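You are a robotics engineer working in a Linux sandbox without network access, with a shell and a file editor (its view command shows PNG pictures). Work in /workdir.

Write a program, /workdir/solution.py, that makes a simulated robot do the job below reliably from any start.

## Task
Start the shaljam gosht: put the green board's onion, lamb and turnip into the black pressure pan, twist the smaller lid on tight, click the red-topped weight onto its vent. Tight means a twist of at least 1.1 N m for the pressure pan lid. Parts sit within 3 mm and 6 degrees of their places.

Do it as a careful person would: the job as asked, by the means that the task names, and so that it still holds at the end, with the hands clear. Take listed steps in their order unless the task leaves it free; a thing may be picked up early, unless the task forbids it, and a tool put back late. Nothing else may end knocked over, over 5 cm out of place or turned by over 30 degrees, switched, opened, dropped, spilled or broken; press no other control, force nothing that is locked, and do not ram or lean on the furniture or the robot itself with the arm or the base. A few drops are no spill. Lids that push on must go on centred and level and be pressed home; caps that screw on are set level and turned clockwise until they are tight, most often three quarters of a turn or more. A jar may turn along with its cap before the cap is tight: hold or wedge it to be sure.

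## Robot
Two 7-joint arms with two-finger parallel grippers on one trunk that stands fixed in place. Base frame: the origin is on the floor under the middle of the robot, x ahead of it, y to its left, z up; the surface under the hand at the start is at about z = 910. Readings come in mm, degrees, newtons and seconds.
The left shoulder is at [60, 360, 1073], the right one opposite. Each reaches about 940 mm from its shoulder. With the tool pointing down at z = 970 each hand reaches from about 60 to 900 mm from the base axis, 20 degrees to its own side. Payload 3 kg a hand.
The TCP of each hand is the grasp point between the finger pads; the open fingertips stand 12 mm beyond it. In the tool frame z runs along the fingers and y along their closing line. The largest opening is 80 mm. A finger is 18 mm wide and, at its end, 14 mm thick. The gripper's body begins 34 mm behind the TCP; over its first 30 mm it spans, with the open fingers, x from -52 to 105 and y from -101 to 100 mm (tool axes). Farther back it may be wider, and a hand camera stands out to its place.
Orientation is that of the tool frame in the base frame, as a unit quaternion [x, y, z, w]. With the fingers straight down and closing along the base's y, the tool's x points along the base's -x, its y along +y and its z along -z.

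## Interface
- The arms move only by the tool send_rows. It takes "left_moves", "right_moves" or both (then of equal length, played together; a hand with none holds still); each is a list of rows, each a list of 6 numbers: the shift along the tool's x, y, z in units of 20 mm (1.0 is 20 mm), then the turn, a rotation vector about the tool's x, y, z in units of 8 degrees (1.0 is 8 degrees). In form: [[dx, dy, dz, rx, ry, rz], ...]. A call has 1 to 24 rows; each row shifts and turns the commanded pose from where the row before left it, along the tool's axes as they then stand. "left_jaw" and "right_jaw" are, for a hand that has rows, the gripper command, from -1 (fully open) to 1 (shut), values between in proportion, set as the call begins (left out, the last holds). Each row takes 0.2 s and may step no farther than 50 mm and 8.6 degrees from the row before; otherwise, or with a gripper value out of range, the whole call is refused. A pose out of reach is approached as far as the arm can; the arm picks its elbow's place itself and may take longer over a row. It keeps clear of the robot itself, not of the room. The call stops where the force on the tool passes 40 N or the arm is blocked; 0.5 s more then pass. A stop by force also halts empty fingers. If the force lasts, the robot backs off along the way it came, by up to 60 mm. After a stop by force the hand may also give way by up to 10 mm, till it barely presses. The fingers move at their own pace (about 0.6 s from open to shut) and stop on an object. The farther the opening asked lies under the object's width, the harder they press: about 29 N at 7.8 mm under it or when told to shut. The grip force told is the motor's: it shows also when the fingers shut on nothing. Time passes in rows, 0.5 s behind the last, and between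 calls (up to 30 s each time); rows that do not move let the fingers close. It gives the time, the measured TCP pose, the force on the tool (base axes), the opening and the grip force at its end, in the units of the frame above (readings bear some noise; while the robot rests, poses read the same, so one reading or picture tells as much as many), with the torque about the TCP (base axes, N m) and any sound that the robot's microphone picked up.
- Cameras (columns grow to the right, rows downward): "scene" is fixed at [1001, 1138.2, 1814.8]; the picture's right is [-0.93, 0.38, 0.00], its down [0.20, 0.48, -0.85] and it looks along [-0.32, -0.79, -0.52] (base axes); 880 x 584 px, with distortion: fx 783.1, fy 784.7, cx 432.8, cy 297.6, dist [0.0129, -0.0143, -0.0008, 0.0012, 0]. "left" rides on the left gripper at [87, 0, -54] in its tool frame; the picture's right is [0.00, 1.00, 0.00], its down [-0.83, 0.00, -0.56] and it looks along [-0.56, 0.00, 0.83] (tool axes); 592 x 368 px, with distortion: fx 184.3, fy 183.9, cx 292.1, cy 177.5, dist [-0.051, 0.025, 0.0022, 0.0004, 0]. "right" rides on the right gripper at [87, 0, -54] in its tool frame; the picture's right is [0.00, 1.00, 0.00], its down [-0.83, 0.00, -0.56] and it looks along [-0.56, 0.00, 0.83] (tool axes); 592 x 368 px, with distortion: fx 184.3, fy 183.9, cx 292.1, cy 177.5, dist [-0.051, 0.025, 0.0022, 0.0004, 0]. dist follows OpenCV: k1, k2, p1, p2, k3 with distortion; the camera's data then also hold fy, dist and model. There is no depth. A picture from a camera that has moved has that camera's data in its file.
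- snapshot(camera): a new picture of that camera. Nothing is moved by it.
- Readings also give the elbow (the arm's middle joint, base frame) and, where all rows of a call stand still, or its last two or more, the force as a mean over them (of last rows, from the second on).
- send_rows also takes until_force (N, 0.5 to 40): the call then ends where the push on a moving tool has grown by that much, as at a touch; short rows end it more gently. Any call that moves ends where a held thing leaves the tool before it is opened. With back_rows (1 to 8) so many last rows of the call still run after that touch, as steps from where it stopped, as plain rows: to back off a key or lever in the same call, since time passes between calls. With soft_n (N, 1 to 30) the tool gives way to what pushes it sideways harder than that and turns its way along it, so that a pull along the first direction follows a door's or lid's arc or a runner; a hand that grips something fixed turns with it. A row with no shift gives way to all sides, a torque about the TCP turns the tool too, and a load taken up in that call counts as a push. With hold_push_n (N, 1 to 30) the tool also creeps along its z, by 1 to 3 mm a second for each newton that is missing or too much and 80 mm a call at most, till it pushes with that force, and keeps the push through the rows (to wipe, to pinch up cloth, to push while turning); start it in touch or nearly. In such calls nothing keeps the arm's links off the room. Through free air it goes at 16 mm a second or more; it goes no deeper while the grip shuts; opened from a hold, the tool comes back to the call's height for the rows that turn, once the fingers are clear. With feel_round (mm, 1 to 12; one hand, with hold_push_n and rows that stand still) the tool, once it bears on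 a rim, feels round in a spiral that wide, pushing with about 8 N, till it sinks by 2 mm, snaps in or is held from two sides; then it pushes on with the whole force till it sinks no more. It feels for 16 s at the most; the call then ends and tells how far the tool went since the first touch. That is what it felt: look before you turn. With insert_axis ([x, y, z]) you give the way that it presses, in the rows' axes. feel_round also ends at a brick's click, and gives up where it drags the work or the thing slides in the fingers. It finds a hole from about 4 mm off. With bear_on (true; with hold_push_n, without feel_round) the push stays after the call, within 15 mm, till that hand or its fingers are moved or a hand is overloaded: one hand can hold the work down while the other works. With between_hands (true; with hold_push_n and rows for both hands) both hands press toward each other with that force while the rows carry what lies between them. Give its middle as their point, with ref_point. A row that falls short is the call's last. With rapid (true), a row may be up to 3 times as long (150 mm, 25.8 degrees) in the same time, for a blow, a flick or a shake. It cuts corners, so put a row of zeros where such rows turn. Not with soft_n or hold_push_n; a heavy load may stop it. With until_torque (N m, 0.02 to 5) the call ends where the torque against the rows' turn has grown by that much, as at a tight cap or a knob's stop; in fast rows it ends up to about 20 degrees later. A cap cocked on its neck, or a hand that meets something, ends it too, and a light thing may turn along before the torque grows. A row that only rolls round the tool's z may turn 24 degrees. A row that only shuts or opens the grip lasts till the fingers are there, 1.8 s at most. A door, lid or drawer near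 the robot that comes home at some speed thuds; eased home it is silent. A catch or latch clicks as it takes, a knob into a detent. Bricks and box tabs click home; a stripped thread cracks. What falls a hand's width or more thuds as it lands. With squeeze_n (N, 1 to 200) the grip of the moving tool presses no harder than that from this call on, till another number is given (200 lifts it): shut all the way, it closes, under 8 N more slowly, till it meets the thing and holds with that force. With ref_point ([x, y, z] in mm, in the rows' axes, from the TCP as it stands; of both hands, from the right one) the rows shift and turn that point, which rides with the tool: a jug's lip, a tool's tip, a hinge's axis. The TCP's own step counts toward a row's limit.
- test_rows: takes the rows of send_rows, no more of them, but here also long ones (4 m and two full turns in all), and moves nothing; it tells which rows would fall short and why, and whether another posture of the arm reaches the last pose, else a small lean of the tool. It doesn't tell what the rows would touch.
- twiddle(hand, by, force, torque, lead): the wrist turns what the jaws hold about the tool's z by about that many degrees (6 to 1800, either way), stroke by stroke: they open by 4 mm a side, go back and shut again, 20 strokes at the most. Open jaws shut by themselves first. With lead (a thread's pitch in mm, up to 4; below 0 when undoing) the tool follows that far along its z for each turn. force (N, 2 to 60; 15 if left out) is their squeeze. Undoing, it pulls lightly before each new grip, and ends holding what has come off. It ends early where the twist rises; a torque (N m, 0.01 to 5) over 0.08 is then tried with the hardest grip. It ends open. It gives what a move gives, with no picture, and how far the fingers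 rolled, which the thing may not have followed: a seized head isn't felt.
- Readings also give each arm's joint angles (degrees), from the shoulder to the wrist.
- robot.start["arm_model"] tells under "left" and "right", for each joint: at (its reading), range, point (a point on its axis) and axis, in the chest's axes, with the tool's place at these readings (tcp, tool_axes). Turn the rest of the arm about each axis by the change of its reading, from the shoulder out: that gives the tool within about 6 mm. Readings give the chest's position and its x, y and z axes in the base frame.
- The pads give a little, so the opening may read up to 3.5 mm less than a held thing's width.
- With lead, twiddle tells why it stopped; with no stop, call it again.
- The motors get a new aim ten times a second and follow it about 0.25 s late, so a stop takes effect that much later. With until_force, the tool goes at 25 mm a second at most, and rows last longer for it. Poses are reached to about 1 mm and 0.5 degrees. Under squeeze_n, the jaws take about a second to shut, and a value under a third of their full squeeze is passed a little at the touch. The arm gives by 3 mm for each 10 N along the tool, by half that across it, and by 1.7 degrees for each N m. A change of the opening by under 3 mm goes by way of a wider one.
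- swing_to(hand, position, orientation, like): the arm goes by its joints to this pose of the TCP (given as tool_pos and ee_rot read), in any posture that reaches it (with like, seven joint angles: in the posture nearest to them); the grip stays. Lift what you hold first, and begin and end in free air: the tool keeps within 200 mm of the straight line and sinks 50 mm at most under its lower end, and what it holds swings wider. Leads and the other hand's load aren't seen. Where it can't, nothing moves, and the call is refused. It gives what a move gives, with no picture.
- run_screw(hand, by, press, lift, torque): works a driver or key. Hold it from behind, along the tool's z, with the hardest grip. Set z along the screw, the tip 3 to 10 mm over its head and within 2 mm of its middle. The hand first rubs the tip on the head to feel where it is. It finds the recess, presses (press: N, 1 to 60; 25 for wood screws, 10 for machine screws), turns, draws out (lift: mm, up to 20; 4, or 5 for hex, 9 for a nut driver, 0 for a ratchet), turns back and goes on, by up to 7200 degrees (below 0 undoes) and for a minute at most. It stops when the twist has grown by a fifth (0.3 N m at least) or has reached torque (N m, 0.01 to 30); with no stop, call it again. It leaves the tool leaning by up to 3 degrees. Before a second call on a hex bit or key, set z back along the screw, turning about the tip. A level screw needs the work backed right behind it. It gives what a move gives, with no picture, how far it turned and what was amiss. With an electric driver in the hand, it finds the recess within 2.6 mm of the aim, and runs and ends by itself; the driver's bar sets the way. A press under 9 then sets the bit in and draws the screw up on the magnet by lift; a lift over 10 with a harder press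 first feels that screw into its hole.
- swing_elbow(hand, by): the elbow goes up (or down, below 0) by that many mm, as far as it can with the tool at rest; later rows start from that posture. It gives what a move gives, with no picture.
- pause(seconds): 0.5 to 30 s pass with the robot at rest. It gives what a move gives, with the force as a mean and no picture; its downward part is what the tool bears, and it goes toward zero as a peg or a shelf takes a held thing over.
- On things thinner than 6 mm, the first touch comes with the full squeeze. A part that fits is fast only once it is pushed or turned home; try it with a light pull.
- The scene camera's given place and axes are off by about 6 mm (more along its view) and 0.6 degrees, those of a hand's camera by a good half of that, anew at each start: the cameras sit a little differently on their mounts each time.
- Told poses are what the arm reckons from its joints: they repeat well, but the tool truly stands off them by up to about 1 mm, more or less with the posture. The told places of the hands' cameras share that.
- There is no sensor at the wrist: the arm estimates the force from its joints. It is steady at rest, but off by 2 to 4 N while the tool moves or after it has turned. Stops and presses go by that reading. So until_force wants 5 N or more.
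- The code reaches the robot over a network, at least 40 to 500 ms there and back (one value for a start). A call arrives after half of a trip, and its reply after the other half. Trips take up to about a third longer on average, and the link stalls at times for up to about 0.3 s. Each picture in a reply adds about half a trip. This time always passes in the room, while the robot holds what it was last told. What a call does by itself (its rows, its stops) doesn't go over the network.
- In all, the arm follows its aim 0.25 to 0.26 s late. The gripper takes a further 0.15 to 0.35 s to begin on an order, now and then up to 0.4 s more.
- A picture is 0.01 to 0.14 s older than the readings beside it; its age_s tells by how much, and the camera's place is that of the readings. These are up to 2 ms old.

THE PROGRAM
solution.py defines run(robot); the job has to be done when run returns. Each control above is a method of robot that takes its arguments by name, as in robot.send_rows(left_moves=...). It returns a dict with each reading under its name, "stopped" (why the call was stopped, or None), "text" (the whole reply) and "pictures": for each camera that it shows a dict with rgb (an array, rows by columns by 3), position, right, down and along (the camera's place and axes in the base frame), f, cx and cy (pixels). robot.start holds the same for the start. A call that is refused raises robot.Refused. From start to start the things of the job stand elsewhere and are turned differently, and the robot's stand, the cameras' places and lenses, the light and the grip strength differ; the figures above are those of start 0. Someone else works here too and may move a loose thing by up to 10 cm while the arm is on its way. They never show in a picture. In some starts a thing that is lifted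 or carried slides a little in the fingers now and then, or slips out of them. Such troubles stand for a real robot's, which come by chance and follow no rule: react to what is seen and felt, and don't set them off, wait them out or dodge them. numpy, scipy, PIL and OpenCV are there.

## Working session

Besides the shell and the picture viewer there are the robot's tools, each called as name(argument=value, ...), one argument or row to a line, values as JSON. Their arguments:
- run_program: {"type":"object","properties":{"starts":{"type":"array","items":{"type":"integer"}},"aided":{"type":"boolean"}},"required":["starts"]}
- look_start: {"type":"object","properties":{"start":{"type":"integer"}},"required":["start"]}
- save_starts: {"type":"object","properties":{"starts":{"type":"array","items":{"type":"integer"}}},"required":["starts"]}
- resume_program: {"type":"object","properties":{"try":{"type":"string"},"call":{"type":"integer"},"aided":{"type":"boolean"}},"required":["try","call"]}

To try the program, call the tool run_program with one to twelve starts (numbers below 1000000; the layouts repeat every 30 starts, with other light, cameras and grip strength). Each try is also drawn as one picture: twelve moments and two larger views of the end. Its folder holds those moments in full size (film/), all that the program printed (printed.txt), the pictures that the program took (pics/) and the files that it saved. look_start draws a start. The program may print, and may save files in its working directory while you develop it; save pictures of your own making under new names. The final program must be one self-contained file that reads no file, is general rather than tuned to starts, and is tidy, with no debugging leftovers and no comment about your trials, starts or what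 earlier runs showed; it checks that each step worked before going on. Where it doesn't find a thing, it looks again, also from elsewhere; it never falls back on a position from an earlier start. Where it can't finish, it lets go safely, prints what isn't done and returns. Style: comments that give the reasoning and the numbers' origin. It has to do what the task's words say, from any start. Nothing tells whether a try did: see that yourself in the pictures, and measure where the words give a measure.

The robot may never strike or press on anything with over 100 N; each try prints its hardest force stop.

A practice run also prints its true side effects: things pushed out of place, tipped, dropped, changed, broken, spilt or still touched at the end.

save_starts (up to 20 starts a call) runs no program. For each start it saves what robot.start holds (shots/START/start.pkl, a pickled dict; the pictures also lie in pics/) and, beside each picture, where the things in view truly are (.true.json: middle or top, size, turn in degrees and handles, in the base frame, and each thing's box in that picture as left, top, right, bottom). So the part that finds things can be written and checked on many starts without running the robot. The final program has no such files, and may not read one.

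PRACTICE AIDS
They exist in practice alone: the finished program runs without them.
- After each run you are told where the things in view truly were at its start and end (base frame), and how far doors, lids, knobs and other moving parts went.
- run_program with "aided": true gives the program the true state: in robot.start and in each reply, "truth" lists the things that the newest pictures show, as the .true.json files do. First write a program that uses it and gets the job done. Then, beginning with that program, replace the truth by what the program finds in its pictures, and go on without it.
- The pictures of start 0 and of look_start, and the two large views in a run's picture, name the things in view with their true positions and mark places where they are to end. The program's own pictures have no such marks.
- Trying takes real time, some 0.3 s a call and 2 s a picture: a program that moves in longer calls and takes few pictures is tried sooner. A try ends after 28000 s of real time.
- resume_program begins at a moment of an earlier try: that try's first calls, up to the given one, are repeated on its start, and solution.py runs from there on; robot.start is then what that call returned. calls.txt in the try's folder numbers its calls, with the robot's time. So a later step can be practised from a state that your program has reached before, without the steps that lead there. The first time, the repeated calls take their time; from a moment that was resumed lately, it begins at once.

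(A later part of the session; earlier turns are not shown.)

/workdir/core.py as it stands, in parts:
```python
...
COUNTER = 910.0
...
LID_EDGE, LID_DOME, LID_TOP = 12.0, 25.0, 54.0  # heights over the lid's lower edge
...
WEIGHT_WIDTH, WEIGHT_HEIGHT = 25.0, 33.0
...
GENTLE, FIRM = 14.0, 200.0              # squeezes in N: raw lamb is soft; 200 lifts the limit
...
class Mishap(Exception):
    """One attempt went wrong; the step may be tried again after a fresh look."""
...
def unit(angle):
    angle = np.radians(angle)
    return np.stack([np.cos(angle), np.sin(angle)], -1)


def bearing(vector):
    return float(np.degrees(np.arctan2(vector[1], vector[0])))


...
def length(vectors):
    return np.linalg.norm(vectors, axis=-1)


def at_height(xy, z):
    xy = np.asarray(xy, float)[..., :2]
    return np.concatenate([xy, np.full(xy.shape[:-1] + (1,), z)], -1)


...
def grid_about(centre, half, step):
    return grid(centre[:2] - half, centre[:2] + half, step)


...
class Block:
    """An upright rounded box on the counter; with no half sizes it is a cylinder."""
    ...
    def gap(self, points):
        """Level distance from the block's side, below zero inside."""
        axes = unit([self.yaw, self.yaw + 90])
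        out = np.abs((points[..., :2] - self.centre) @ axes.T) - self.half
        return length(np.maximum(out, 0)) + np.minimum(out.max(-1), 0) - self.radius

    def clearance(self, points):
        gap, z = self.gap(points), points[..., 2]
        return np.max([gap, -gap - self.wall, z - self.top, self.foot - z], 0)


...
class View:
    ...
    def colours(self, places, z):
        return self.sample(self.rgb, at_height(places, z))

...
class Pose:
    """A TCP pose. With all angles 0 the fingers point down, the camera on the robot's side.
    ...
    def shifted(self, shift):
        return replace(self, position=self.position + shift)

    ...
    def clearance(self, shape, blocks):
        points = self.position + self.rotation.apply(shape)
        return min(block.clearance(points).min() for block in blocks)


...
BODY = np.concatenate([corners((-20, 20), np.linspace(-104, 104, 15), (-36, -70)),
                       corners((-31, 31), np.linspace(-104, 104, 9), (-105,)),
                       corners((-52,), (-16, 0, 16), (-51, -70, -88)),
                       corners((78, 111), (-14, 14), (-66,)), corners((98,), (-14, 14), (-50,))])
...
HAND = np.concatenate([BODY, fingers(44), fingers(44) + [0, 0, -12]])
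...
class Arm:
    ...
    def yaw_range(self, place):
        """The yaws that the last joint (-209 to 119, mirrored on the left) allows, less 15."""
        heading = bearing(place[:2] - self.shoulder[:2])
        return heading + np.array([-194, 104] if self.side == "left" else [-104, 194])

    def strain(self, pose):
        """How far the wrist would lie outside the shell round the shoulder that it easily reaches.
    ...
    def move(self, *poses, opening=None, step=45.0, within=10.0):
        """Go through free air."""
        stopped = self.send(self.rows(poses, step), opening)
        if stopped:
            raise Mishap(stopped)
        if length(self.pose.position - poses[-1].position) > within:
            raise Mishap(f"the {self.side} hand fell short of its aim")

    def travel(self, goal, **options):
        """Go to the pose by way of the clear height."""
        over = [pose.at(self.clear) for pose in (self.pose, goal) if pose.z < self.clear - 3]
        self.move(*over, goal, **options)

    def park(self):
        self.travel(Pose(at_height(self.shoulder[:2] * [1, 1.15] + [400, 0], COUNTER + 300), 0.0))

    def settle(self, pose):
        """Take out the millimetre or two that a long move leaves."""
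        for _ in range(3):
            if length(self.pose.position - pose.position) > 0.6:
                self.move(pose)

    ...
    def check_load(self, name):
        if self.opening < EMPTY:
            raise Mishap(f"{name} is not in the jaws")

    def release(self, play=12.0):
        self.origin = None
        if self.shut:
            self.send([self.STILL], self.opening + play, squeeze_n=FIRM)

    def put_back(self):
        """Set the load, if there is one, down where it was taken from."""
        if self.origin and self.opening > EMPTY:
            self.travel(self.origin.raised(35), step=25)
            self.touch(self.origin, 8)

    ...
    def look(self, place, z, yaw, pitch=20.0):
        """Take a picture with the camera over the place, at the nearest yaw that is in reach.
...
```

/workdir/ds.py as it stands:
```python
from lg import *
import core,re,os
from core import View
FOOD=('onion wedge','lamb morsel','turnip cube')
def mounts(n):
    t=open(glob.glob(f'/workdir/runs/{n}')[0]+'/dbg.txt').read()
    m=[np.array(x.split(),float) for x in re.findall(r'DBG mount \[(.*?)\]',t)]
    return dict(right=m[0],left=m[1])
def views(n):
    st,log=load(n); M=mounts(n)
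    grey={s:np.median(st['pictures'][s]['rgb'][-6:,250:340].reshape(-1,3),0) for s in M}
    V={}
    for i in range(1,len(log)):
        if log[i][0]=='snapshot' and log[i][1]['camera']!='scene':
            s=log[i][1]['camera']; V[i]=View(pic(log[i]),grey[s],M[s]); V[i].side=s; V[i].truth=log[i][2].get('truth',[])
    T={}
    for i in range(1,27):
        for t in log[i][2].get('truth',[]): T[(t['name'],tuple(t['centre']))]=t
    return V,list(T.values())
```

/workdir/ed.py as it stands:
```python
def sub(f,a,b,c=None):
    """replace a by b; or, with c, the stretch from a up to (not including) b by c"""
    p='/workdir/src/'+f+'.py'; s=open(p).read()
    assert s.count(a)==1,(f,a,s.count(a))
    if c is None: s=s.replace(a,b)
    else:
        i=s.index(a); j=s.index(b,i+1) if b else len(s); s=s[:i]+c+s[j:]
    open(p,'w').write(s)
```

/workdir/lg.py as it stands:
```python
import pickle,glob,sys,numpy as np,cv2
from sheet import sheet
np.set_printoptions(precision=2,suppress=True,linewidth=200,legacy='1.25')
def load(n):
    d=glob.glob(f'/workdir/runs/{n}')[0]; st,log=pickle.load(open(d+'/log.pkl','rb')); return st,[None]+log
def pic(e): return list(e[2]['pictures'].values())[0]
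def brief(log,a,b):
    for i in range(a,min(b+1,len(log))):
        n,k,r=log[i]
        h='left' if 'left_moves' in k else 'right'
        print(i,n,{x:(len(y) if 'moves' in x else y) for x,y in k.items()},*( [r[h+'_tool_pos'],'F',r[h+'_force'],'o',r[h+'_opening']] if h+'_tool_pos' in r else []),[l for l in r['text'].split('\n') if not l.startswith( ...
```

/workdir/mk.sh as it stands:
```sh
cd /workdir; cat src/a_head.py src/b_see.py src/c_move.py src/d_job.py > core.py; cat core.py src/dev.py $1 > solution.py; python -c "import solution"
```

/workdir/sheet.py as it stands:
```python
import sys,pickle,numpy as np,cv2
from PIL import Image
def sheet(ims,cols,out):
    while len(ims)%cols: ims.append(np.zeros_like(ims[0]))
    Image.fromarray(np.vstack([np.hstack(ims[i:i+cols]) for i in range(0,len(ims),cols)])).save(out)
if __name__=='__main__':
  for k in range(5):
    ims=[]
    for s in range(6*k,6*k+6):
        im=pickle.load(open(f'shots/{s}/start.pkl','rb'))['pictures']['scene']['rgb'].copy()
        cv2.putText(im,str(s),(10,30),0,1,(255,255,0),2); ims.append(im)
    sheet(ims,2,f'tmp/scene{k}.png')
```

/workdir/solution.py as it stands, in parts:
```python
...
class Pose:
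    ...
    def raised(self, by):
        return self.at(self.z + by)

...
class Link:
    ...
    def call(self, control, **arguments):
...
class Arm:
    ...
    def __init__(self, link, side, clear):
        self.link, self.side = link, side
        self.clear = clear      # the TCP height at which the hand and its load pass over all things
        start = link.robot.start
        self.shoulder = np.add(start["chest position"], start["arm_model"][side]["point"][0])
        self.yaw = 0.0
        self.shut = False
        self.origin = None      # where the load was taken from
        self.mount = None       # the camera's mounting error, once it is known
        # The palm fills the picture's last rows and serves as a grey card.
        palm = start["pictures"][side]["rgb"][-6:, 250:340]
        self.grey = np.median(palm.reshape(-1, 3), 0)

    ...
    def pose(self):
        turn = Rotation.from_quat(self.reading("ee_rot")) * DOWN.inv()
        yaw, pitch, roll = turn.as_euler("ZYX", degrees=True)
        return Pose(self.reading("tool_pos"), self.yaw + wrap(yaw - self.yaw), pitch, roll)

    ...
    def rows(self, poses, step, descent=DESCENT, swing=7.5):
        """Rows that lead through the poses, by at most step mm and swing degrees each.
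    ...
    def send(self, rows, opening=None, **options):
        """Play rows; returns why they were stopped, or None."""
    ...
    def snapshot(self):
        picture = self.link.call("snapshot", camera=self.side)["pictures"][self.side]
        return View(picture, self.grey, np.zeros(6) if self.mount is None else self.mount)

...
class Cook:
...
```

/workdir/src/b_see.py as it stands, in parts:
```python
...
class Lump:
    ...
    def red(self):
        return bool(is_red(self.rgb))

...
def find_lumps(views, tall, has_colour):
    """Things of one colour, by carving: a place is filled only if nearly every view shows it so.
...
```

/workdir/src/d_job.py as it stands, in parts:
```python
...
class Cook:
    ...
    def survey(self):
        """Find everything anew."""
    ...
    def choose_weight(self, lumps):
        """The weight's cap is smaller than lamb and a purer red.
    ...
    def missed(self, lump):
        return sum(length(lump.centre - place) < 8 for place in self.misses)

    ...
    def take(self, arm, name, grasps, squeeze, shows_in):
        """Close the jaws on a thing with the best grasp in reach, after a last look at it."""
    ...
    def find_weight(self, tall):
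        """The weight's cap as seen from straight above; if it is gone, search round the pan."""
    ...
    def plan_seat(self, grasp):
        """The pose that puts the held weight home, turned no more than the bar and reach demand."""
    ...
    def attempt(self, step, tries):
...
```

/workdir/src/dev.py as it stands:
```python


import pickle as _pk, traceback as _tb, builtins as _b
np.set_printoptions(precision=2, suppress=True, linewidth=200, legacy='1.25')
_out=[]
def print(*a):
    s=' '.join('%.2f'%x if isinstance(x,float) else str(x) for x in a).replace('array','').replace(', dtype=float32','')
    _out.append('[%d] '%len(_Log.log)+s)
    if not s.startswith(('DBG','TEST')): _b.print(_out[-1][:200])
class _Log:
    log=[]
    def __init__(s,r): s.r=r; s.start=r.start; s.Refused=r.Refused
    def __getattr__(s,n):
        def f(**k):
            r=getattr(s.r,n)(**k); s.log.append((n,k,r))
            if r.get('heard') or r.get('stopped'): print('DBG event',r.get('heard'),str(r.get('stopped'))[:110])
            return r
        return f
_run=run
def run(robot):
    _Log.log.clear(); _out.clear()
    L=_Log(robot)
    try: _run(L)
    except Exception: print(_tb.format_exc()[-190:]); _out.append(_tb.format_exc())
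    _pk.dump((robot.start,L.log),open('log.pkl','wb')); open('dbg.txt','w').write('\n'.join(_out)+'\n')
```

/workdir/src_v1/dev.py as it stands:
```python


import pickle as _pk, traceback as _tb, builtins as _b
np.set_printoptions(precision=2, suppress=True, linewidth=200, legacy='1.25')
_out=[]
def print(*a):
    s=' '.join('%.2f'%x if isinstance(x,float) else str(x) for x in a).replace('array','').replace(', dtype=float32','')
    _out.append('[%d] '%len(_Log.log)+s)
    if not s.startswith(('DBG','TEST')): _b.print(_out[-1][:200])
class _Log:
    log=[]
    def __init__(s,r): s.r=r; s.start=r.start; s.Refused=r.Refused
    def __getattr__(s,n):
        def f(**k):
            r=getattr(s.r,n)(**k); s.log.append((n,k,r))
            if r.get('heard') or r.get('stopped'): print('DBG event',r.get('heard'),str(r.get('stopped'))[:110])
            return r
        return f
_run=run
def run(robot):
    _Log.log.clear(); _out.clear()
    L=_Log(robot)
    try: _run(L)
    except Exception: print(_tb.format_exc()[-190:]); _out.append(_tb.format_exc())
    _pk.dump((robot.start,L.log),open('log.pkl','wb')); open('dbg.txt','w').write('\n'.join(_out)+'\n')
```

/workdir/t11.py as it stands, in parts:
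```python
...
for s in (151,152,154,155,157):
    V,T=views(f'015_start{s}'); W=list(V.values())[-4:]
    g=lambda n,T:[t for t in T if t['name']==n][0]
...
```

```bash
cd /workdir && sed -n '268,276p' runs/016_start187/calls.txt | cut -c1-200; ls runs/016_start187/film; python - <<'E'
from lg import *
st,log=load('016_start187')
for i in (270,271,272,273): print(i,log[i][2]['clock'],log[i][2]['right_gripper_force'],[t for t in log[i][2]['truth'] if t['name']=='vent weight'])
print(log[272][2]['text'])
ims=[pic(log[i])['rgb'] for i in (264,269)]
sheet(ims,2,'tmp.png')
E
```

```text
268 535.1 s send_rows
269 535.4 s snapshot
270 538.4 s send_rows
271 540.2 s send_rows
272 542.3 s send_rows
273 543.7 s send_rows
274 547.4 s send_rows
275 548.6 s send_rows
276 552.1 s send_rows
00_0s.png
01_28s.png
02_70s.png
03_101s.png
04_128s.png
05_167s.png
06_210s.png
07_264s.png
08_329s.png
09_447s.png
10_556s.png
11_669s.png
270 538.4 0.1 [{'name': 'vent weight', 'centre': [315.0, 13.0, 926.0], 'size': [25.0, 25.0, 33.0], 'yaw': 74.0, 'tilt': 0, 'foot_top_z': [910.0, 943.0]}]
271 540.2 23.4 [{'name': 'vent weight', 'centre': [315.0, 14.0, 927.0], 'size': [25.0, 25.0, 33.0], 'yaw': 74.0, 'tilt': 0, 'foot_top_z': [910.0, 943.0]}]
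272 542.3 16.9 [{'name': 'vent weight', 'centre': [-295.0, 526.0, 37.0], 'size': [25.0, 25.0, 33.0], 'yaw': -72.0, 'tilt': 8, 'foot_top_z': [18.0, 55.0]}]
273 543.7 0.1 [{'name': 'vent weight', 'centre': [-280.0, 517.0, 12.0], 'size': [25.0, 25.0, 33.0], 'yaw': -92.0, 'tilt': 89, 'foot_top_z': [-5.0, 30.0]}]
clock: 542.3
left_tool_pos: [459.9, 413.6, 1210.0]
left_ee_rot: [0.001, 1.0, 0.0, 0.0]
left_force: [-0.9, 5.7, -2.0]
left_torque: [-0.46, -0.13, 0.01]
left_opening: 80.1
left_gripper_force: 0.0
left_joint angles: [6.1, -28.7, -10.8, 126.3, -5.2, 82.0, -2.8]
left_elbow: [-18.0, 384.1, 1389.0]
right_tool_pos: [313.9, 12.8, 1065.1]
right_ee_rot: [0.07, 0.976, -0.016, 0.207]
right_force: [-0.1, 0.4, -1.1]
right_torque: [0.01, -0.11, -0.02]
right_opening: 0.0
right_gripper_force: 16.9
right_joint angles: [48.4, -20.2, 13.4, 143.8, -23.6, 49.8, 84.0]
right_elbow: [22.8, -373.0, 1397.0]
right joints allow a turn about the tool's z of: [90.0, -310.0]
chest position: [-0.3, -0.5, 1073.0]
chest axes: [[1.0, 0.0, 0.0003], [0.0, 1.0, 0.0004], [-0.0003, -0.0004, 1.0]]
heard: thud
stopped in row 8 (right hand): the held thing left the tool; the commanded pose is now the measured one
```

View /workdir/tmp.png

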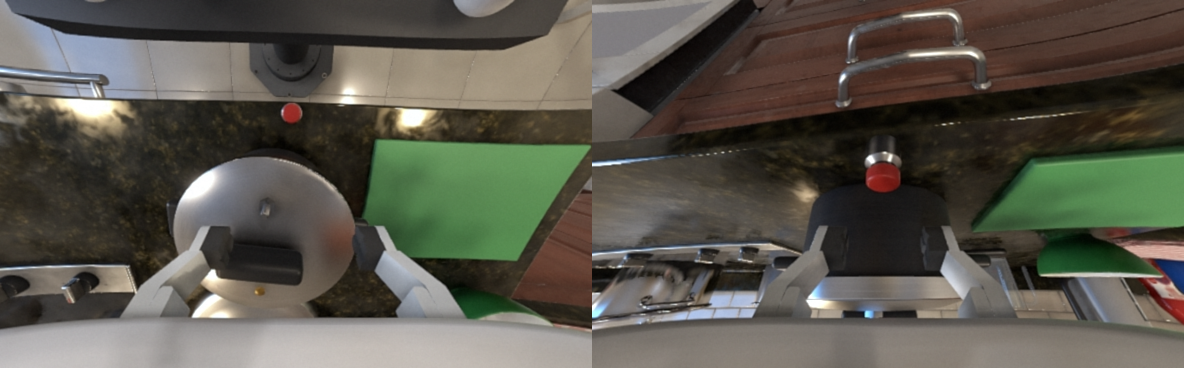

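```bash
cd /workdir && cat > x_lift.py <<'E'

def _run(robot):
    c=Cook(robot); arm=c.right
    for i in range(12):
        arm.send(arm.rows([arm.pose.raised(8)],8))
        r=robot.log[-1][2]; w=[t for t in r['truth'] if t['name']=='vent weight']
        print(i,arm.pose.position,arm.opening,r['right_gripper_force'],w and (w[0]['centre'],w[0]['tilt']),r.get('heard'))
        if i==0: arm.snapshot()
        if arm.opening<10: break
E
sh mk.sh x_lift.py; python - <<'E'
s=open('/workdir/solution.py').read()
s=s.replace('palm = start["pictures"][side]["rgb"][-6:, 250:340]','palm = link.call("snapshot", camera=side)["pictures"][side]["rgb"][-6:, 250:340]')
open('/workdir/solution.py','w').write(s)
E
```

```text
(no output)
```

resume_program(
  try="016_start187",
  call=271,
  aided=true,
)

```text
start 187: the program ran to its end; ended at 557 s after 15 calls; force stops 0; side effects: gosht weight is still touched; picture: runs/017_start187/film.png
truly, at the start (base frame, mm): black pressure pan middle [453.0, -14.0, 958.0], turned -94.0 degrees; onion wedge middle [329.0, 211.0, 928.0], turned 40.0 degrees; onion wedge middle [366.0, 278.0, 932.0], turned -145.0 degrees; onion wedge middle [559.0, 205.0, 929.0], turned -32.0 degrees; lamb morsel middle [359.0, 398.0, 932.0], turned 0.0 degrees; lamb morsel middle [555.0, 148.0, 929.0], turned -9.0 degrees; lamb morsel middle [445.0, 238.0, 933.0], turned -100.0 degrees; lamb morsel middle [445.0, 171.0, 932.0], turned -85.0 degrees; turnip cube middle [556.0, 390.0, 928.0], turned -83.0 degrees; turnip cube middle [507.0, 303.0, 931.0], turned -97.0 degrees; turnip cube middle [507.0, 237.0, 930.0], turned -82.0 degrees; turnip cube middle [450.0, 357.0, 931.0], turned -71.0 degrees; pressure pan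 lid middle [438.0, -322.0, 937.0], turned 34.0 degrees; vent weight middle [315.0, 13.0, 926.0], turned 74.0 degrees; scrap bowl middle [655.0, 355.0, 944.0], turned -90.0 degrees; onion end middle [634.0, 355.0, 929.0], turned 29.0 degrees
truly, at the end (base frame, mm): black pressure pan middle [451.0, -12.0, 958.0], turned -95.0 degrees; pressure pan lid middle [451.0, -12.0, 1020.0], turned 85.0 degrees; vent weight middle [314.0, 14.0, 1007.0], turned 73.0 degrees; green prep board middle [445.0, 270.0, 914.0], turned -90.0 degrees; onion end middle [634.0, 355.0, 929.0], turned 29.0 degrees; scrap bowl middle [655.0, 355.0, 944.0], turned -90.0 degrees; top pan unit pan drawer middle [552.0, 40.0, 786.0], slid to 0.0 (shut 0.0, open 475.0); onion end middle [655.0, 378.0, 930.0], turned -11.0 degrees; onion end middle [655.0, 331.0, 930.0], turned -90.0 degrees; onion end middle [677.0, 354.0, 927.0], turned -56.0 degrees; whistle weight middle [745.0, -50.0, 973.0], slid to -0.0 (shut 0.0, open 6.0); pressure cooker lid middle [740.0, 36.0, 957.0], turned 93.0 degrees
truly, parts that move: whistle weight slides from 0 (shut) to 6 (open) mm: -0 at the start, -0 to -0 on the way, -0 at the end; front left knob turns from 0 (shut) to 240 (open) degrees: 0 at the start, 0 to 0 on the way, 0 at the end; back left knob turns from 0 (shut) to 240 (open) degrees: 0 at the start, 0 to 0 on the way, 0 at the end; top pan unit pan drawer slides from 0 (shut) to 475 (open) mm: 0 at the start, 0 to 0 on the way, 0 at the end
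[3] 0 [314.9  13.7 943.3] 24.10 22.50 ([315.0, 14.0, 935.0], 0) None
[5] 1 [314.3  14.  951.6] 20.20 14.40 ([314.0, 14.0, 927.0], 2) None
[6] 2 [314.3  13.5 959. ] 19.90 23.30 ([314.0, 14.0, 934.0], 2) None
[7] 3 [314.6  13.3 967.8] 19.90 23.30 ([314.0, 14.0, 943.0], 2) None
[8] 4 [314.7  13.8 975.9] 19.90 23.30 ([315.0, 14.0, 951.0], 2) None
[9] 5 [314.2  14.1 984. ] 19.90 23.10 ([314.0, 14.0, 959.0], 2) None
[10] 6 [314.3  14.  992.4] 19.90 23.30 ([314.0, 14.0, 967.0], 2) None
[11] 7 [314.2  14.  999.7] 19.90 22.90 ([314.0, 14.0, 975.0], 2) None
[12] 8 [ 314.2   13.8 1008.1] 19.90 22.60 ([314.0, 14.0, 983.0], 2) None
[13] 9 [ 314.1   13.8 1016.3] 19.90 22.80 ([314.0, 14.0, 991.0], 2) None
[14] 10 [ 313.9   13.7 1023.6] 19.90 23.20 ([314.0, 14.0, 999.0], 2) None
[15] 11 [ 313.8   13.6 1032.3] 19.90 23.00 ([314.0, 14.0, 1008.0], 2) None
```

```bash
cd /workdir && sh mk.sh && cat > t14.py <<'E'
from ds import *
from core import *
ims=[]
for s in (150,151,152,154,155,157):
    try: V,T=views(f'015_start{s}')
    except Exception as e: print(s,e); continue
    for i,v in V.items():
        w=[t for t in v.truth if t['name']=='vent weight']
        if i<27 or not w or v.side!='right': continue
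        w=w[0]; c=np.array(w['centre'])
        if c[2]<900 or length(c[:2]-v.position[:2])>130 or v.position[2]>1220: continue
        im=np.clip(v.colours(grid_about(c,30,.3),c[2])[0]*170,0,255).astype(np.uint8).copy()
        cv2.putText(im,'%d/%d t%d z%d y%d'%(s,i,w['tilt'],c[2],w['yaw']),(1,12),0,.45,(0,255,255)); ims.append(im)
sheet(ims,6,'tmp.png')
E
python t14.py
```

```text
(no output)
```

View /workdir/tmp.png

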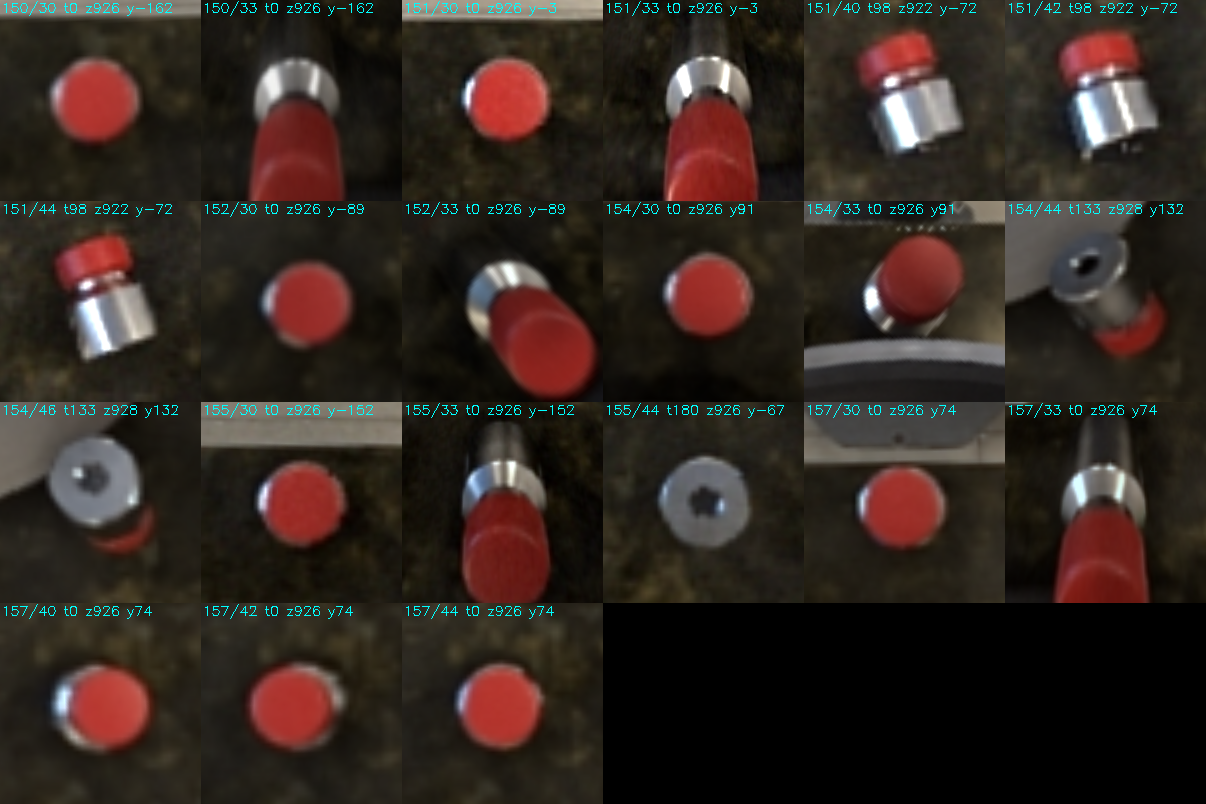

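```bash
cd /workdir && python - <<'E'
from ed import sub
sub('d_job','LID_SEAT + LID_TOP + 42','LID_SEAT + LID_TOP + 52')
sub('d_job','COUNTER + 255, 0, 15','COUNTER + 265, 0, 15')
sub('d_job','def take(self, arm, name, grasps, squeeze, shows_in):','def take(self, arm, name, grasps, squeeze, shows_in=None):')
sub('d_job','if len(tried) < 2 and not shows_in','if shows_in and len(tried) < 2 and not shows_in')
sub('d_job','''        self.weight = self.choose_weight(lumps)
''','''        self.weight = choose_cap(lump for lump in lumps if self.board.gap(lump.centre) > 0)
''')
sub('d_job','    def choose_weight(','    def missed(','')
sub('b_see','def outline(view','''def choose_cap(lumps):
    """The lump that is the weight's cap, or None. It is smaller than lamb and a purer red.

    Its area times its green over red is about 130 mm2; that of lamb is 250 and more.
    """
    def bulk(lump):
        return lump.area * lump.rgb[1] / lump.rgb[0]

    caps = [lump for lump in lumps if lump.red and lump.area > 90 and bulk(lump) < 280]
    return min(caps, key=bulk, default=None)


def outline(view''')
sub('d_job','''        arm.travel(seat.raised(30), step=25)
        arm.settle(seat.raised(30))
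''','''        arm.travel(seat.raised(40), step=25)
        arm.settle(seat.raised(40))
''')
sub('d_job','''        arm.settle(seat.raised(30))
        arm.check_load("the weight")''','''        arm.settle(seat.raised(40))
        arm.check_load("the weight")''')
sub('d_job','''to within about 0.4 N m and best at rest. So the last
        part goes in steps of 4 degrees, to 0.7 N m over''','''to within about 0.3 N m and best at rest. So the last
        part goes in steps of 4 degrees, to 0.6 N m over''')
sub('d_job','TIGHT + 0.7','TIGHT + 0.6')
sub('d_job','grid_about(self.vent, 25, 1)','grid_about(self.vent, 18, 1)')
sub('d_job','''        cap = self.find_weight(tall)
''','''        view, cap = self.find_weight(tall)
        if min(map(cap.width, range(0, 180, 10))) < 17:     # the cap is 22 wide and 11 thick
            self.stand_weight_up(view, cap, tall)
            raise Mishap("the weight lay on its side")
''')
sub('d_job','    def find_weight(','    def plan_seat(','''    def find_weight(self, tall):
        """A view from straight over the weight, and its cap; if it is gone, search round the pan."""
        arm = self.right
        for search in (False, True):
            if search:
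                views = [arm.look(self.pan + 180 * unit(angle), COUNTER + 350, arm.yaw)
                         for angle in range(150, 360, 40)]
                self.weight = choose_cap(find_lumps(views, tall, is_red))
            if self.weight:
                view = arm.look(self.weight.centre, COUNTER + 265, 0, 15)
                cap = outline(view, self.weight)
                if cap:
                    print("DBG cap", cap.centre, cap.area, self.weight.area, min(map(cap.width, range(0, 180, 10))))
                    return view, cap
        raise Mishap("the weight was not found")

    def stand_weight_up(self, view, cap, tall):
        """Tip a fallen weight up and set it down where the lid lay.

        So near the counter the hand can lean 45 degrees one way and 32 the other; the weight's
        heavy foot does the rest. Where there is no room to lean, the weight is only moved.
        """
        def steel(angle):   # it mirrors the ceiling, which is far bluer than the counter
            patch = grid_about(cap.centre - 19 * unit(angle), 6, 1)
            return view.colours(patch, COUNTER + WEIGHT_WIDTH)[0][..., 2].mean()

        arm = self.right
        axis = min(range(0, 180, 2), key=cap.width)
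        top = max((axis, axis + 180), key=steel)
        body = at_height(cap.centre - 15 * unit(top), COUNTER + 17)
        least = arm.yaw_range(body)[0]
        poses = [Pose(body, least + (top + turn - least) % 360, pitch)
                 for turn, pitch in ((0, 45), (180, -32), (0, 0), (180, 0))]
        grasps = [(pose, 44) for pose in poses if not arm.strain(pose)
                  and min(pose.clearance(HAND, tall), pose.clearance(BODY, [self.board])) > 4]
        grasp = self.take(arm, "the weight", grasps, FIRM)
        yaw, pitch = (90, -32) if grasp.pitch > 20 else (-80, 45) if grasp.pitch < -20 else (90, 0)
        arm.origin = Pose(at_height(self.lid, grasp.z), yaw, pitch)     # leaning away from the pan
        arm.put_back()

''')
E
cat > x_inject.py <<'E'

def _run(robot):
    c=Cook(robot); c.survey(); c.left.park(); arm=c.right
    rng=np.random.default_rng(int(abs(robot.start['left_tool_pos'][0]*10+c.right.grey[0])))
    def truth(n):
        return [[t['centre'],t['tilt']] for t in robot.log[-1][2]['truth'] if t['name']==n]
    done=set()
    seat_lid=c.seat_lid
    def bad_seat(seat):
        if 'lid' in done: return seat_lid(seat)
        done.add('lid'); d=rng.uniform(15,190); at=c.pan+d*unit(bearing(c.lid-c.pan))
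        arm.travel(Pose(at_height(at,1100),rng.uniform(90,180))); arm.release(30); arm.snapshot(); print('dropped lid',round(d),truth('pressure pan lid'))
        raise Mishap('inj')
    c.seat_lid=bad_seat
    come_over=c.come_over
    def bad_over(*a):
        if 'w' in done: return come_over(*a)
        done.add('w'); p=arm.pose
        at=c.pan+rng.uniform(170,230)*unit(rng.uniform(255,285))
        arm.travel(Pose(at_height(at,1100),rng.uniform(-80,150),p.pitch+55))
        tall=c.tall()+[Block(c.pan,1050,100)]
        while arm.pose.at(950).clearance(HAND,tall)<15: arm.move(arm.pose.shifted([0,-30,0]))
        arm.move(arm.pose.at(948)); arm.release(20); arm.move(arm.pose.raised(60)); arm.snapshot(); print('dropped weight',truth('vent weight'))
        raise Mishap('inj')
    c.come_over=bad_over
    c.attempt(c.close_pan,6); print('lid done'); c.attempt(c.fit_weight,6); print('weight done')
E
sh mk.sh x_inject.py
```

```text
(no output)
```

run_program(
  starts=[210,211,212,213,215,220],
  aided=true,
)

```text
start 210: the program ran to its end; ended at 417 s after 185 calls; force stops 0; side effects: none; picture: runs/018_start210/film.png
truly, at the start (base frame, mm): black pressure pan middle [517.0, -99.0, 958.0], turned 87.0 degrees; onion wedge middle [426.0, 332.0, 932.0], turned -58.0 degrees; onion wedge middle [552.0, 308.0, 932.0], turned 8.0 degrees; onion wedge middle [610.0, 141.0, 928.0], turned -140.0 degrees; lamb morsel middle [486.0, 350.0, 932.0], turned 16.0 degrees; lamb morsel middle [408.0, 62.0, 923.0], turned -130.0 degrees; lamb morsel middle [375.0, 252.0, 924.0], turned 49.0 degrees; lamb morsel middle [495.0, 121.0, 932.0], turned -85.0 degrees; turnip cube middle [370.0, 351.0, 922.0], turned -178.0 degrees; turnip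 cube middle [557.0, 253.0, 931.0], turned -97.0 degrees; turnip cube middle [557.0, 187.0, 930.0], turned -82.0 degrees; turnip cube middle [382.0, -24.0, 922.0], turned -167.0 degrees; pressure pan lid middle [485.0, -409.0, 937.0], turned 129.0 degrees; vent weight middle [378.0, -125.0, 926.0], turned -162.0 degrees; green prep board middle [495.0, 220.0, 914.0], turned -90.0 degrees; scrap bowl middle [705.0, 305.0, 944.0], turned -90.0 degrees
truly, at the end (base frame, mm): black pressure pan middle [519.0, -100.0, 958.0], turned 85.0 degrees; onion wedge middle [426.0, 332.0, 932.0], turned -58.0 degrees; onion wedge middle [552.0, 308.0, 932.0], turned 8.0 degrees; onion wedge middle [610.0, 141.0, 928.0], turned -140.0 degrees; lamb morsel middle [486.0, 350.0, 932.0], turned 16.0 degrees; lamb morsel middle [408.0, 62.0, 923.0], turned -130.0 degrees; lamb morsel middle [375.0, 252.0, 924.0], turned 49.0 degrees; lamb morsel middle [495.0, 121.0, 932.0], turned -85.0 degrees; turnip cube middle [370.0, 351.0, 922.0], turned -178.0 degrees; turnip cube middle [557.0, 253.0, 931.0], turned -97.0 degrees; turnip cube middle [557.0, 187.0, 930.0], turned -82.0 degrees; turnip cube middle [382.0, -24.0, 922.0], turned -167.0 degrees; pressure pan lid middle [519.0, -100.0, 1020.0], turned 86.0 degrees; vent weight middle [382.0, -92.0, 922.0], turned 168.0 degrees; front left knob middle [660.0, -400.0, 930.0], turned to 0.0 degrees (shut 0.0, open 240.0); green prep board middle [495.0, 220.0, 914.0], turned -90.0 degrees
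truly, parts that move: whistle weight slides from 0 (shut) to 6 (open) mm: -0 at the start, -0 to -0 on the way, -0 at the end; front left knob turns from 0 (shut) to 240 (open) degrees: 0 at the start, 0 to 0 on the way, 0 at the end; back left knob turns from 0 (shut) to 240 (open) degrees: 0 at the start, 0 to 0 on the way, 0 at the end; oven mode dial turns from 0 (shut) to 270 (open) degrees: 0 at the start, 0 to 0 on the way, 0 at the end; top pan unit pan drawer slides from 0 (shut) to 475 (open) mm: 0 at the start, 0 to 0 on the way, 0 at the end
[47] dropped lid 169 [[[501.0, -259.0, 985.0], 31]]
[49] Looking again: inj
[76] Looking again: the lid did not lie flat on the counter
[128] lid done
[138] Looking again: stopped in row 7 (right hand): the held thing left the tool; the commanded pose is now the measured one
[159] Looking again: there is no room to grasp the weight
[165] Looking again: there is no room to grasp the weight
[171] Looking again: there is no room to grasp the weight
[177] Looking again: there is no room to grasp the weight
[183] Looking again: there is no room to grasp the weight
[185]                               ~~~~~~~~~^^^^^^^^^^^^^^^^
  File "solution.py", line 1287, in attempt
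    raise Failed(f"{tries} attempts went wrong")
<run_path>.Failed: 6 attempts went wrong

start 211: the program ran to its end; ended at 422 s after 214 calls; force stops 0; side effects: none; picture: runs/018_start211/film.png
truly, at the start (base frame, mm): black pressure pan middle [559.0, -96.0, 958.0], turned -86.0 degrees; onion wedge middle [447.0, 334.0, 932.0], turned -143.0 degrees; onion wedge middle [652.0, 47.0, 923.0], turned -176.0 degrees; onion wedge middle [663.0, 186.0, 928.0], turned 57.0 degrees; lamb morsel middle [482.0, 281.0, 932.0], turned 152.0 degrees; lamb morsel middle [640.0, 316.0, 932.0], turned 76.0 degrees; lamb morsel middle [464.0, 201.0, 933.0], turned -25.0 degrees; lamb morsel middle [549.0, 116.0, 932.0], turned -84.0 degrees; turnip cube middle [540.0, 314.0, 931.0], turned 106.0 degrees; turnip cube middle [608.0, 248.0, 931.0], turned -95.0 degrees; turnip cube middle [610.0, 183.0, 930.0], turned -81.0 degrees; turnip cube middle [547.0, 189.0, 931.0], turned 92.0 degrees; pressure pan lid middle [546.0, -394.0, 937.0], turned -7.0 degrees; vent weight middle [426.0, -122.0, 926.0], turned -3.0 degrees; green prep board middle [547.0, 214.0, 914.0], turned -89.0 degrees; front left knob middle [710.0, -400.0, 930.0], turned to 0.0 degrees (shut 0.0, open 240.0)
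truly, at the end (base frame, mm): black pressure pan middle [559.0, -96.0, 958.0], turned -86.0 degrees; onion wedge middle [447.0, 334.0, 932.0], turned -143.0 degrees; onion wedge middle [652.0, 47.0, 923.0], turned -176.0 degrees; onion wedge middle [663.0, 186.0, 928.0], turned 57.0 degrees; lamb morsel middle [482.0, 281.0, 932.0], turned 152.0 degrees; lamb morsel middle [640.0, 316.0, 932.0], turned 76.0 degrees; lamb morsel middle [464.0, 201.0, 933.0], turned -25.0 degrees; lamb morsel middle [549.0, 116.0, 932.0], turned -84.0 degrees; turnip cube middle [540.0, 314.0, 931.0], turned 106.0 degrees; turnip cube middle [608.0, 248.0, 931.0], turned -95.0 degrees; turnip cube middle [610.0, 183.0, 930.0], turned -81.0 degrees; turnip cube middle [547.0, 189.0, 931.0], turned 92.0 degrees; pressure pan lid middle [559.0, -96.0, 1020.0], turned 93.0 degrees; vent weight middle [504.0, -99.0, 1037.0], turned 69.0 degrees; green prep board middle [547.0, 214.0, 914.0], turned -89.0 degrees; front left knob middle [710.0, -400.0, 930.0], turned to 0.0 degrees (shut 0.0, open 240.0)
truly, parts that move: front left knob turns from 0 (shut) to 240 (open) degrees: 0 at the start, 0 to 0 on the way, 0 at the end; whistle weight slides from 0 (shut) to 6 (open) mm: -0 at the start, -0 to -0 on the way, -0 at the end; back left knob turns from 0 (shut) to 240 (open) degrees: 0 at the start, 0 to 0 on the way, 0 at the end; top pan unit pan drawer slides from 0 (shut) to 475 (open) mm: 0 at the start, 0 to 0 on the way, 0 at the end
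[52] dropped lid 167 [[[551.0, -254.0, 985.0], 32]]
[54] Looking again: inj
[82] Looking again: the lid did not lie flat on the counter
[129] lid done
[145] dropped weight [[[601.0, -332.0, 922.0], 98]]
[145] Looking again: inj
[173] Looking again: the weight lay on its side
[214] weight done

start 212: the program ran to its end; ended at 616 s after 281 calls; force stops 0; side effects: gosht lamb broken; picture: runs/018_start212/film.png
truly, at the start (base frame, mm): black pressure pan middle [550.0, -75.0, 958.0], turned -90.0 degrees; onion wedge middle [429.0, 332.0, 923.0], turned 74.0 degrees; onion wedge middle [520.0, 180.0, 932.0], turned -103.0 degrees; onion wedge middle [645.0, 92.0, 932.0], turned -50.0 degrees; lamb morsel middle [530.0, 326.0, 932.0], turned 157.0 degrees; lamb morsel middle [558.0, 253.0, 932.0], turned -89.0 degrees; lamb morsel middle [418.0, 266.0, 924.0], turned 87.0 degrees; lamb morsel middle [556.0, 121.0, 932.0], turned -86.0 degrees; turnip cube middle [615.0, 342.0, 931.0], turned 9.0 degrees; turnip cube middle [620.0, 252.0, 931.0], turned -97.0 degrees; turnip cube middle [619.0, 186.0, 930.0], turned -83.0 degrees; turnip cube middle [421.0, 132.0, 922.0], turned 65.0 degrees; pressure pan lid middle [552.0, -353.0, 937.0], turned -95.0 degrees; vent weight middle [441.0, -170.0, 926.0], turned -89.0 degrees; green prep board middle [557.0, 220.0, 914.0], turned -91.0 degrees; scrap bowl middle [755.0, 305.0, 944.0], turned -90.0 degrees
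truly, at the end (base frame, mm): black pressure pan middle [550.0, -74.0, 958.0], turned -90.0 degrees; onion wedge middle [429.0, 332.0, 923.0], turned 74.0 degrees; onion wedge middle [520.0, 180.0, 932.0], turned -103.0 degrees; onion wedge middle [645.0, 92.0, 932.0], turned -50.0 degrees; lamb morsel middle [530.0, 326.0, 932.0], turned 157.0 degrees; lamb morsel middle [558.0, 248.0, 932.0], turned -82.0 degrees; lamb morsel middle [418.0, 266.0, 924.0], turned 87.0 degrees; lamb morsel middle [556.0, 121.0, 932.0], turned -86.0 degrees; turnip cube middle [615.0, 342.0, 931.0], turned 9.0 degrees; turnip cube middle [620.0, 252.0, 931.0], turned -97.0 degrees; turnip cube middle [619.0, 186.0, 930.0], turned -83.0 degrees; turnip cube middle [421.0, 132.0, 922.0], turned 65.0 degrees; pressure pan lid middle [550.0, -74.0, 1020.0], turned -91.0 degrees; vent weight middle [553.0, -345.0, 922.0], turned -3.0 degrees; green prep board middle [557.0, 220.0, 914.0], turned -91.0 degrees; front left knob middle [710.0, -400.0, 930.0], turned to 0.0 degrees (shut 0.0, open 240.0)
truly, parts that move: front left knob turns from 0 (shut) to 240 (open) degrees: 0 at the start, 0 to 0 on the way, 0 at the end; whistle weight slides from 0 (shut) to 6 (open) mm: -0 at the start, -0 to -0 on the way, -0 at the end; back left knob turns from 0 (shut) to 240 (open) degrees: 0 at the start, 0 to 0 on the way, 0 at the end; top pan unit pan drawer slides from 0 (shut) to 475 (open) mm: 0 at the start, 0 to 0 on the way, 0 at the end
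[49] dropped lid 134 [[[550.0, -210.0, 991.0], 37]]
[51] Looking again: inj
[78] Looking again: the lid did not lie flat on the counter
[126] lid done
[143] dropped weight [[[535.0, -286.0, 922.0], 88]]
[143] Looking again: inj
[174] Looking again: the weight lay on its side
[198] Looking again: the right hand fell short of its aim
[220] Looking again: the weight did not snap on
[247] Looking again: the weight did not snap on
[274] Looking again: the weight did not snap on
[281]                               ~~~~~~~~~^^^^^^^^^^^^^^^^
  File "solution.py", line 1287, in attempt
    raise Failed(f"{tries} attempts went wrong")
<run_path>.Failed: 6 attempts went wrong

start 213: the program ran to its end; ended at 477 s after 216 calls; force stops 0; side effects: none; picture: runs/018_start213/film.png
truly, at the start (base frame, mm): black pressure pan middle [550.0, -75.0, 958.0], turned -90.0 degrees; onion wedge middle [416.0, 320.0, 923.0], turned 179.0 degrees; onion wedge middle [659.0, 180.0, 928.0], turned -35.0 degrees; onion wedge middle [552.0, 239.0, 932.0], turned -59.0 degrees; lamb morsel middle [463.0, 303.0, 932.0], turned -2.0 degrees; lamb morsel middle [430.0, 205.0, 927.0], turned 99.0 degrees; lamb morsel middle [504.0, 182.0, 933.0], turned 173.0 degrees; lamb morsel middle [420.0, 44.0, 923.0], turned 178.0 degrees; turnip cube middle [530.0, 356.0, 931.0], turned 30.0 degrees; turnip cube middle [607.0, 253.0, 931.0], turned -97.0 degrees; turnip cube middle [607.0, 187.0, 930.0], turned -82.0 degrees; turnip cube middle [483.0, 54.0, 924.0], turned 2.0 degrees; pressure pan lid middle [567.0, -399.0, 937.0], turned -17.0 degrees; vent weight middle [568.0, -242.0, 926.0], turned 123.0 degrees; green prep board middle [545.0, 220.0, 914.0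], turned -90.0 degrees; scrap bowl middle [755.0, 305.0, 944.0], turned -90.0 degrees
truly, at the end (base frame, mm): black pressure pan middle [554.0, -75.0, 958.0], turned -91.0 degrees; onion wedge middle [416.0, 320.0, 923.0], turned 179.0 degrees; onion wedge middle [659.0, 180.0, 928.0], turned -35.0 degrees; onion wedge middle [552.0, 239.0, 932.0], turned -59.0 degrees; lamb morsel middle [463.0, 303.0, 932.0], turned -2.0 degrees; lamb morsel middle [430.0, 205.0, 927.0], turned 99.0 degrees; lamb morsel middle [504.0, 182.0, 933.0], turned 173.0 degrees; lamb morsel middle [420.0, 44.0, 923.0], turned 178.0 degrees; turnip cube middle [530.0, 356.0, 931.0], turned 30.0 degrees; turnip cube middle [607.0, 253.0, 931.0], turned -97.0 degrees; turnip cube middle [607.0, 187.0, 930.0], turned -82.0 degrees; turnip cube middle [483.0, 54.0, 924.0], turned 2.0 degrees; pressure pan lid middle [554.0, -75.0, 1020.0], turned 89.0 degrees; vent weight middle [499.0, -73.0, 1037.0], turned -151.0 degrees; green prep board middle [545.0, 220.0, 914.0], turned -90.0 degrees; front left knob middle [710.0, -400.0, 930.0], turned to 0.0 degrees (shut 0.0, open 240.0)
truly, parts that move: whistle weight slides from 0 (shut) to 6 (open) mm: -0 at the start, -0 to -0 on the way, -0 at the end; front left knob turns from 0 (shut) to 240 (open) degrees: 0 at the start, 0 to 0 on the way, 0 at the end; back left knob turns from 0 (shut) to 240 (open) degrees: 0 at the start, 0 to 0 on the way, 0 at the end; top pan unit pan drawer slides from 0 (shut) to 475 (open) mm: 0 at the start, 0 to 0 on the way, 0 at the end
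[47] dropped lid 68 [[[555.0, -149.0, 1023.0], 11]]
[49] Looking again: inj
[77] Looking again: the lid did not lie flat on the counter
[128] lid done
[147] dropped weight [[[580.0, -351.0, 922.0], 88]]
[147] Looking again: inj
[176] Looking again: the weight lay on its side
[216] weight done

start 215: the program ran to its end; ended at 596 s after 287 calls; force stops 0; side effects: none; picture: runs/018_start215/film.png
truly, at the start (base frame, mm): black pressure pan middle [560.0, -32.0, 958.0], turned -87.0 degrees; onion wedge middle [493.0, 372.0, 932.0], turned 28.0 degrees; onion wedge middle [610.0, 191.0, 932.0], turned 77.0 degrees; onion wedge middle [522.0, 220.0, 932.0], turned 72.0 degrees; lamb morsel middle [635.0, 366.0, 932.0], turned 138.0 degrees; lamb morsel middle [421.0, 354.0, 923.0], turned 42.0 degrees; lamb morsel middle [606.0, 140.0, 933.0], turned -71.0 degrees; lamb morsel middle [545.0, 171.0, 932.0], turned -85.0 degrees; turnip cube middle [661.0, 231.0, 927.0], turned -75.0 degrees; turnip cube middle [607.0, 303.0, 931.0], turned -97.0 degrees; turnip cube middle [607.0, 237.0, 930.0], turned -82.0 degrees; turnip cube middle [475.0, 121.0, 928.0], turned 10.0 degrees; pressure pan lid middle [526.0, -349.0, 937.0], turned -61.0 degrees; vent weight middle [419.0, -85.0, 926.0], turned -152.0 degrees; green prep board middle [545.0, 270.0, 914.0], turned -90.0 degrees; scrap bowl middle [755.0, 355.0, 944.0], turned -90.0 degrees
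truly, at the end (base frame, mm): black pressure pan middle [564.0, -30.0, 958.0], turned -86.0 degrees; onion wedge middle [493.0, 372.0, 932.0], turned 28.0 degrees; onion wedge middle [610.0, 191.0, 932.0], turned 77.0 degrees; onion wedge middle [522.0, 220.0, 932.0], turned 72.0 degrees; lamb morsel middle [635.0, 366.0, 932.0], turned 138.0 degrees; lamb morsel middle [421.0, 354.0, 923.0], turned 42.0 degrees; lamb morsel middle [606.0, 140.0, 933.0], turned -71.0 degrees; lamb morsel middle [545.0, 171.0, 932.0], turned -85.0 degrees; turnip cube middle [661.0, 231.0, 927.0], turned -75.0 degrees; turnip cube middle [607.0, 303.0, 931.0], turned -97.0 degrees; turnip cube middle [607.0, 237.0, 930.0], turned -82.0 degrees; turnip cube middle [475.0, 121.0, 928.0], turned 10.0 degrees; pressure pan lid middle [564.0, -30.0, 1020.0], turned -87.0 degrees; vent weight middle [619.0, -27.0, 1037.0], turned 66.0 degrees; green prep board middle [545.0, 270.0, 914.0], turned -90.0 degrees; back left knob middle [710.0, -460.0, 930.0], turned to 0.0 degrees (shut 0.0, open 240.0)
truly, parts that move: front left knob turns from 0 (shut) to 240 (open) degrees: 0 at the start, 0 to 0 on the way, 0 at the end; whistle weight slides from 0 (shut) to 6 (open) mm: -0 at the start, -0 to -0 on the way, -0 at the end; back left knob turns from 0 (shut) to 240 (open) degrees: 0 at the start, 0 to 0 on the way, 0 at the end; top pan unit pan drawer slides from 0 (shut) to 475 (open) mm: 0 at the start, 0 to 0 on the way, 0 at the end
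[49] dropped lid 153 [[[540.0, -173.0, 987.0], 34]]
[51] Looking again: inj
[79] Looking again: the lid did not lie flat on the counter
[128] lid done
[145] dropped weight [[[567.0, -229.0, 922.0], 98]]
[145] Looking again: inj
[181] Looking again: the weight did not snap on
[210] Looking again: a finger met something on its way down to the weight
[230] Looking again: the weight did not snap on
[247] Looking again: the weight lay on its side
[287] weight done

start 220: the program ran to its end; ended at 530 s after 273 calls; force stops 0; side effects: none; picture: runs/018_start220/film.png
truly, at the start (base frame, mm): black pressure pan middle [525.0, -55.0, 958.0], turned -94.0 degrees; onion wedge middle [441.0, 267.0, 932.0], turned 23.0 degrees; onion wedge middle [382.0, 321.0, 928.0], turned -64.0 degrees; onion wedge middle [387.0, 148.0, 927.0], turned 106.0 degrees; lamb morsel middle [443.0, 399.0, 932.0], turned -21.0 degrees; lamb morsel middle [373.0, 32.0, 923.0], turned -66.0 degrees; lamb morsel middle [498.0, 365.0, 933.0], turned -121.0 degrees; lamb morsel middle [503.0, 172.0, 932.0], turned -84.0 degrees; turnip cube middle [385.0, 374.0, 928.0], turned 43.0 degrees; turnip cube middle [562.0, 305.0, 931.0], turned -95.0 degrees; turnip cube middle [563.0, 240.0, 930.0], turned -81.0 degrees; turnip cube middle [574.0, 160.0, 931.0], turned -61.0 degrees; pressure pan lid middle [479.0, -341.0, 937.0], turned -54.0 degrees; vent weight middle [400.0, -112.0, 926.0], turned -73.0 degrees; green prep board middle [501.0, 271.0, 914.0], turned -89.0 degrees; onion end middle [684.0, 355.0, 929.0], turned 29.0 degrees
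truly, at the end (base frame, mm): black pressure pan middle [524.0, -54.0, 958.0], turned -94.0 degrees; onion wedge middle [441.0, 267.0, 932.0], turned 23.0 degrees; onion wedge middle [382.0, 321.0, 928.0], turned -64.0 degrees; onion wedge middle [387.0, 148.0, 927.0], turned 106.0 degrees; lamb morsel middle [443.0, 399.0, 932.0], turned -21.0 degrees; lamb morsel middle [373.0, 32.0, 923.0], turned -66.0 degrees; lamb morsel middle [498.0, 365.0, 933.0], turned -121.0 degrees; lamb morsel middle [503.0, 172.0, 932.0], turned -84.0 degrees; turnip cube middle [385.0, 374.0, 928.0], turned 43.0 degrees; turnip cube middle [562.0, 305.0, 931.0], turned -95.0 degrees; turnip cube middle [563.0, 240.0, 930.0], turned -81.0 degrees; turnip cube middle [574.0, 160.0, 931.0], turned -61.0 degrees; pressure pan lid middle [524.0, -54.0, 1020.0], turned -94.0 degrees; vent weight middle [579.0, -58.0, 1037.0], turned -28.0 degrees; green prep board middle [501.0, 271.0, 914.0], turned -89.0 degrees; back left knob middle [660.0, -460.0, 930.0], turned to 0.0 degrees (shut 0.0, open 240.0)
truly, parts that move: front left knob turns from 0 (shut) to 240 (open) degrees: 0 at the start, 0 to 0 on the way, 0 at the end; whistle weight slides from 0 (shut) to 6 (open) mm: -0 at the start, -0 to -0 on the way, -0 at the end; back left knob turns from 0 (shut) to 240 (open) degrees: 0 at the start, 0 to 0 on the way, 0 at the end; top pan unit pan drawer slides from 0 (shut) to 475 (open) mm: 0 at the start, 0 to 0 on the way, 0 at the end
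[48] Looking again: the lid no longer shows where it was
[72] dropped lid 68 [[[513.0, -138.0, 1022.0], 12]]
[74] Looking again: inj
[102] Looking again: the lid did not lie flat on the counter
[152] lid done
[169] dropped weight [[[504.0, -300.0, 922.0], 98]]
[169] Looking again: inj
[196] Looking again: the weight lay on its side
[231] Looking again: the weight lay on its side
[273] weight done
```

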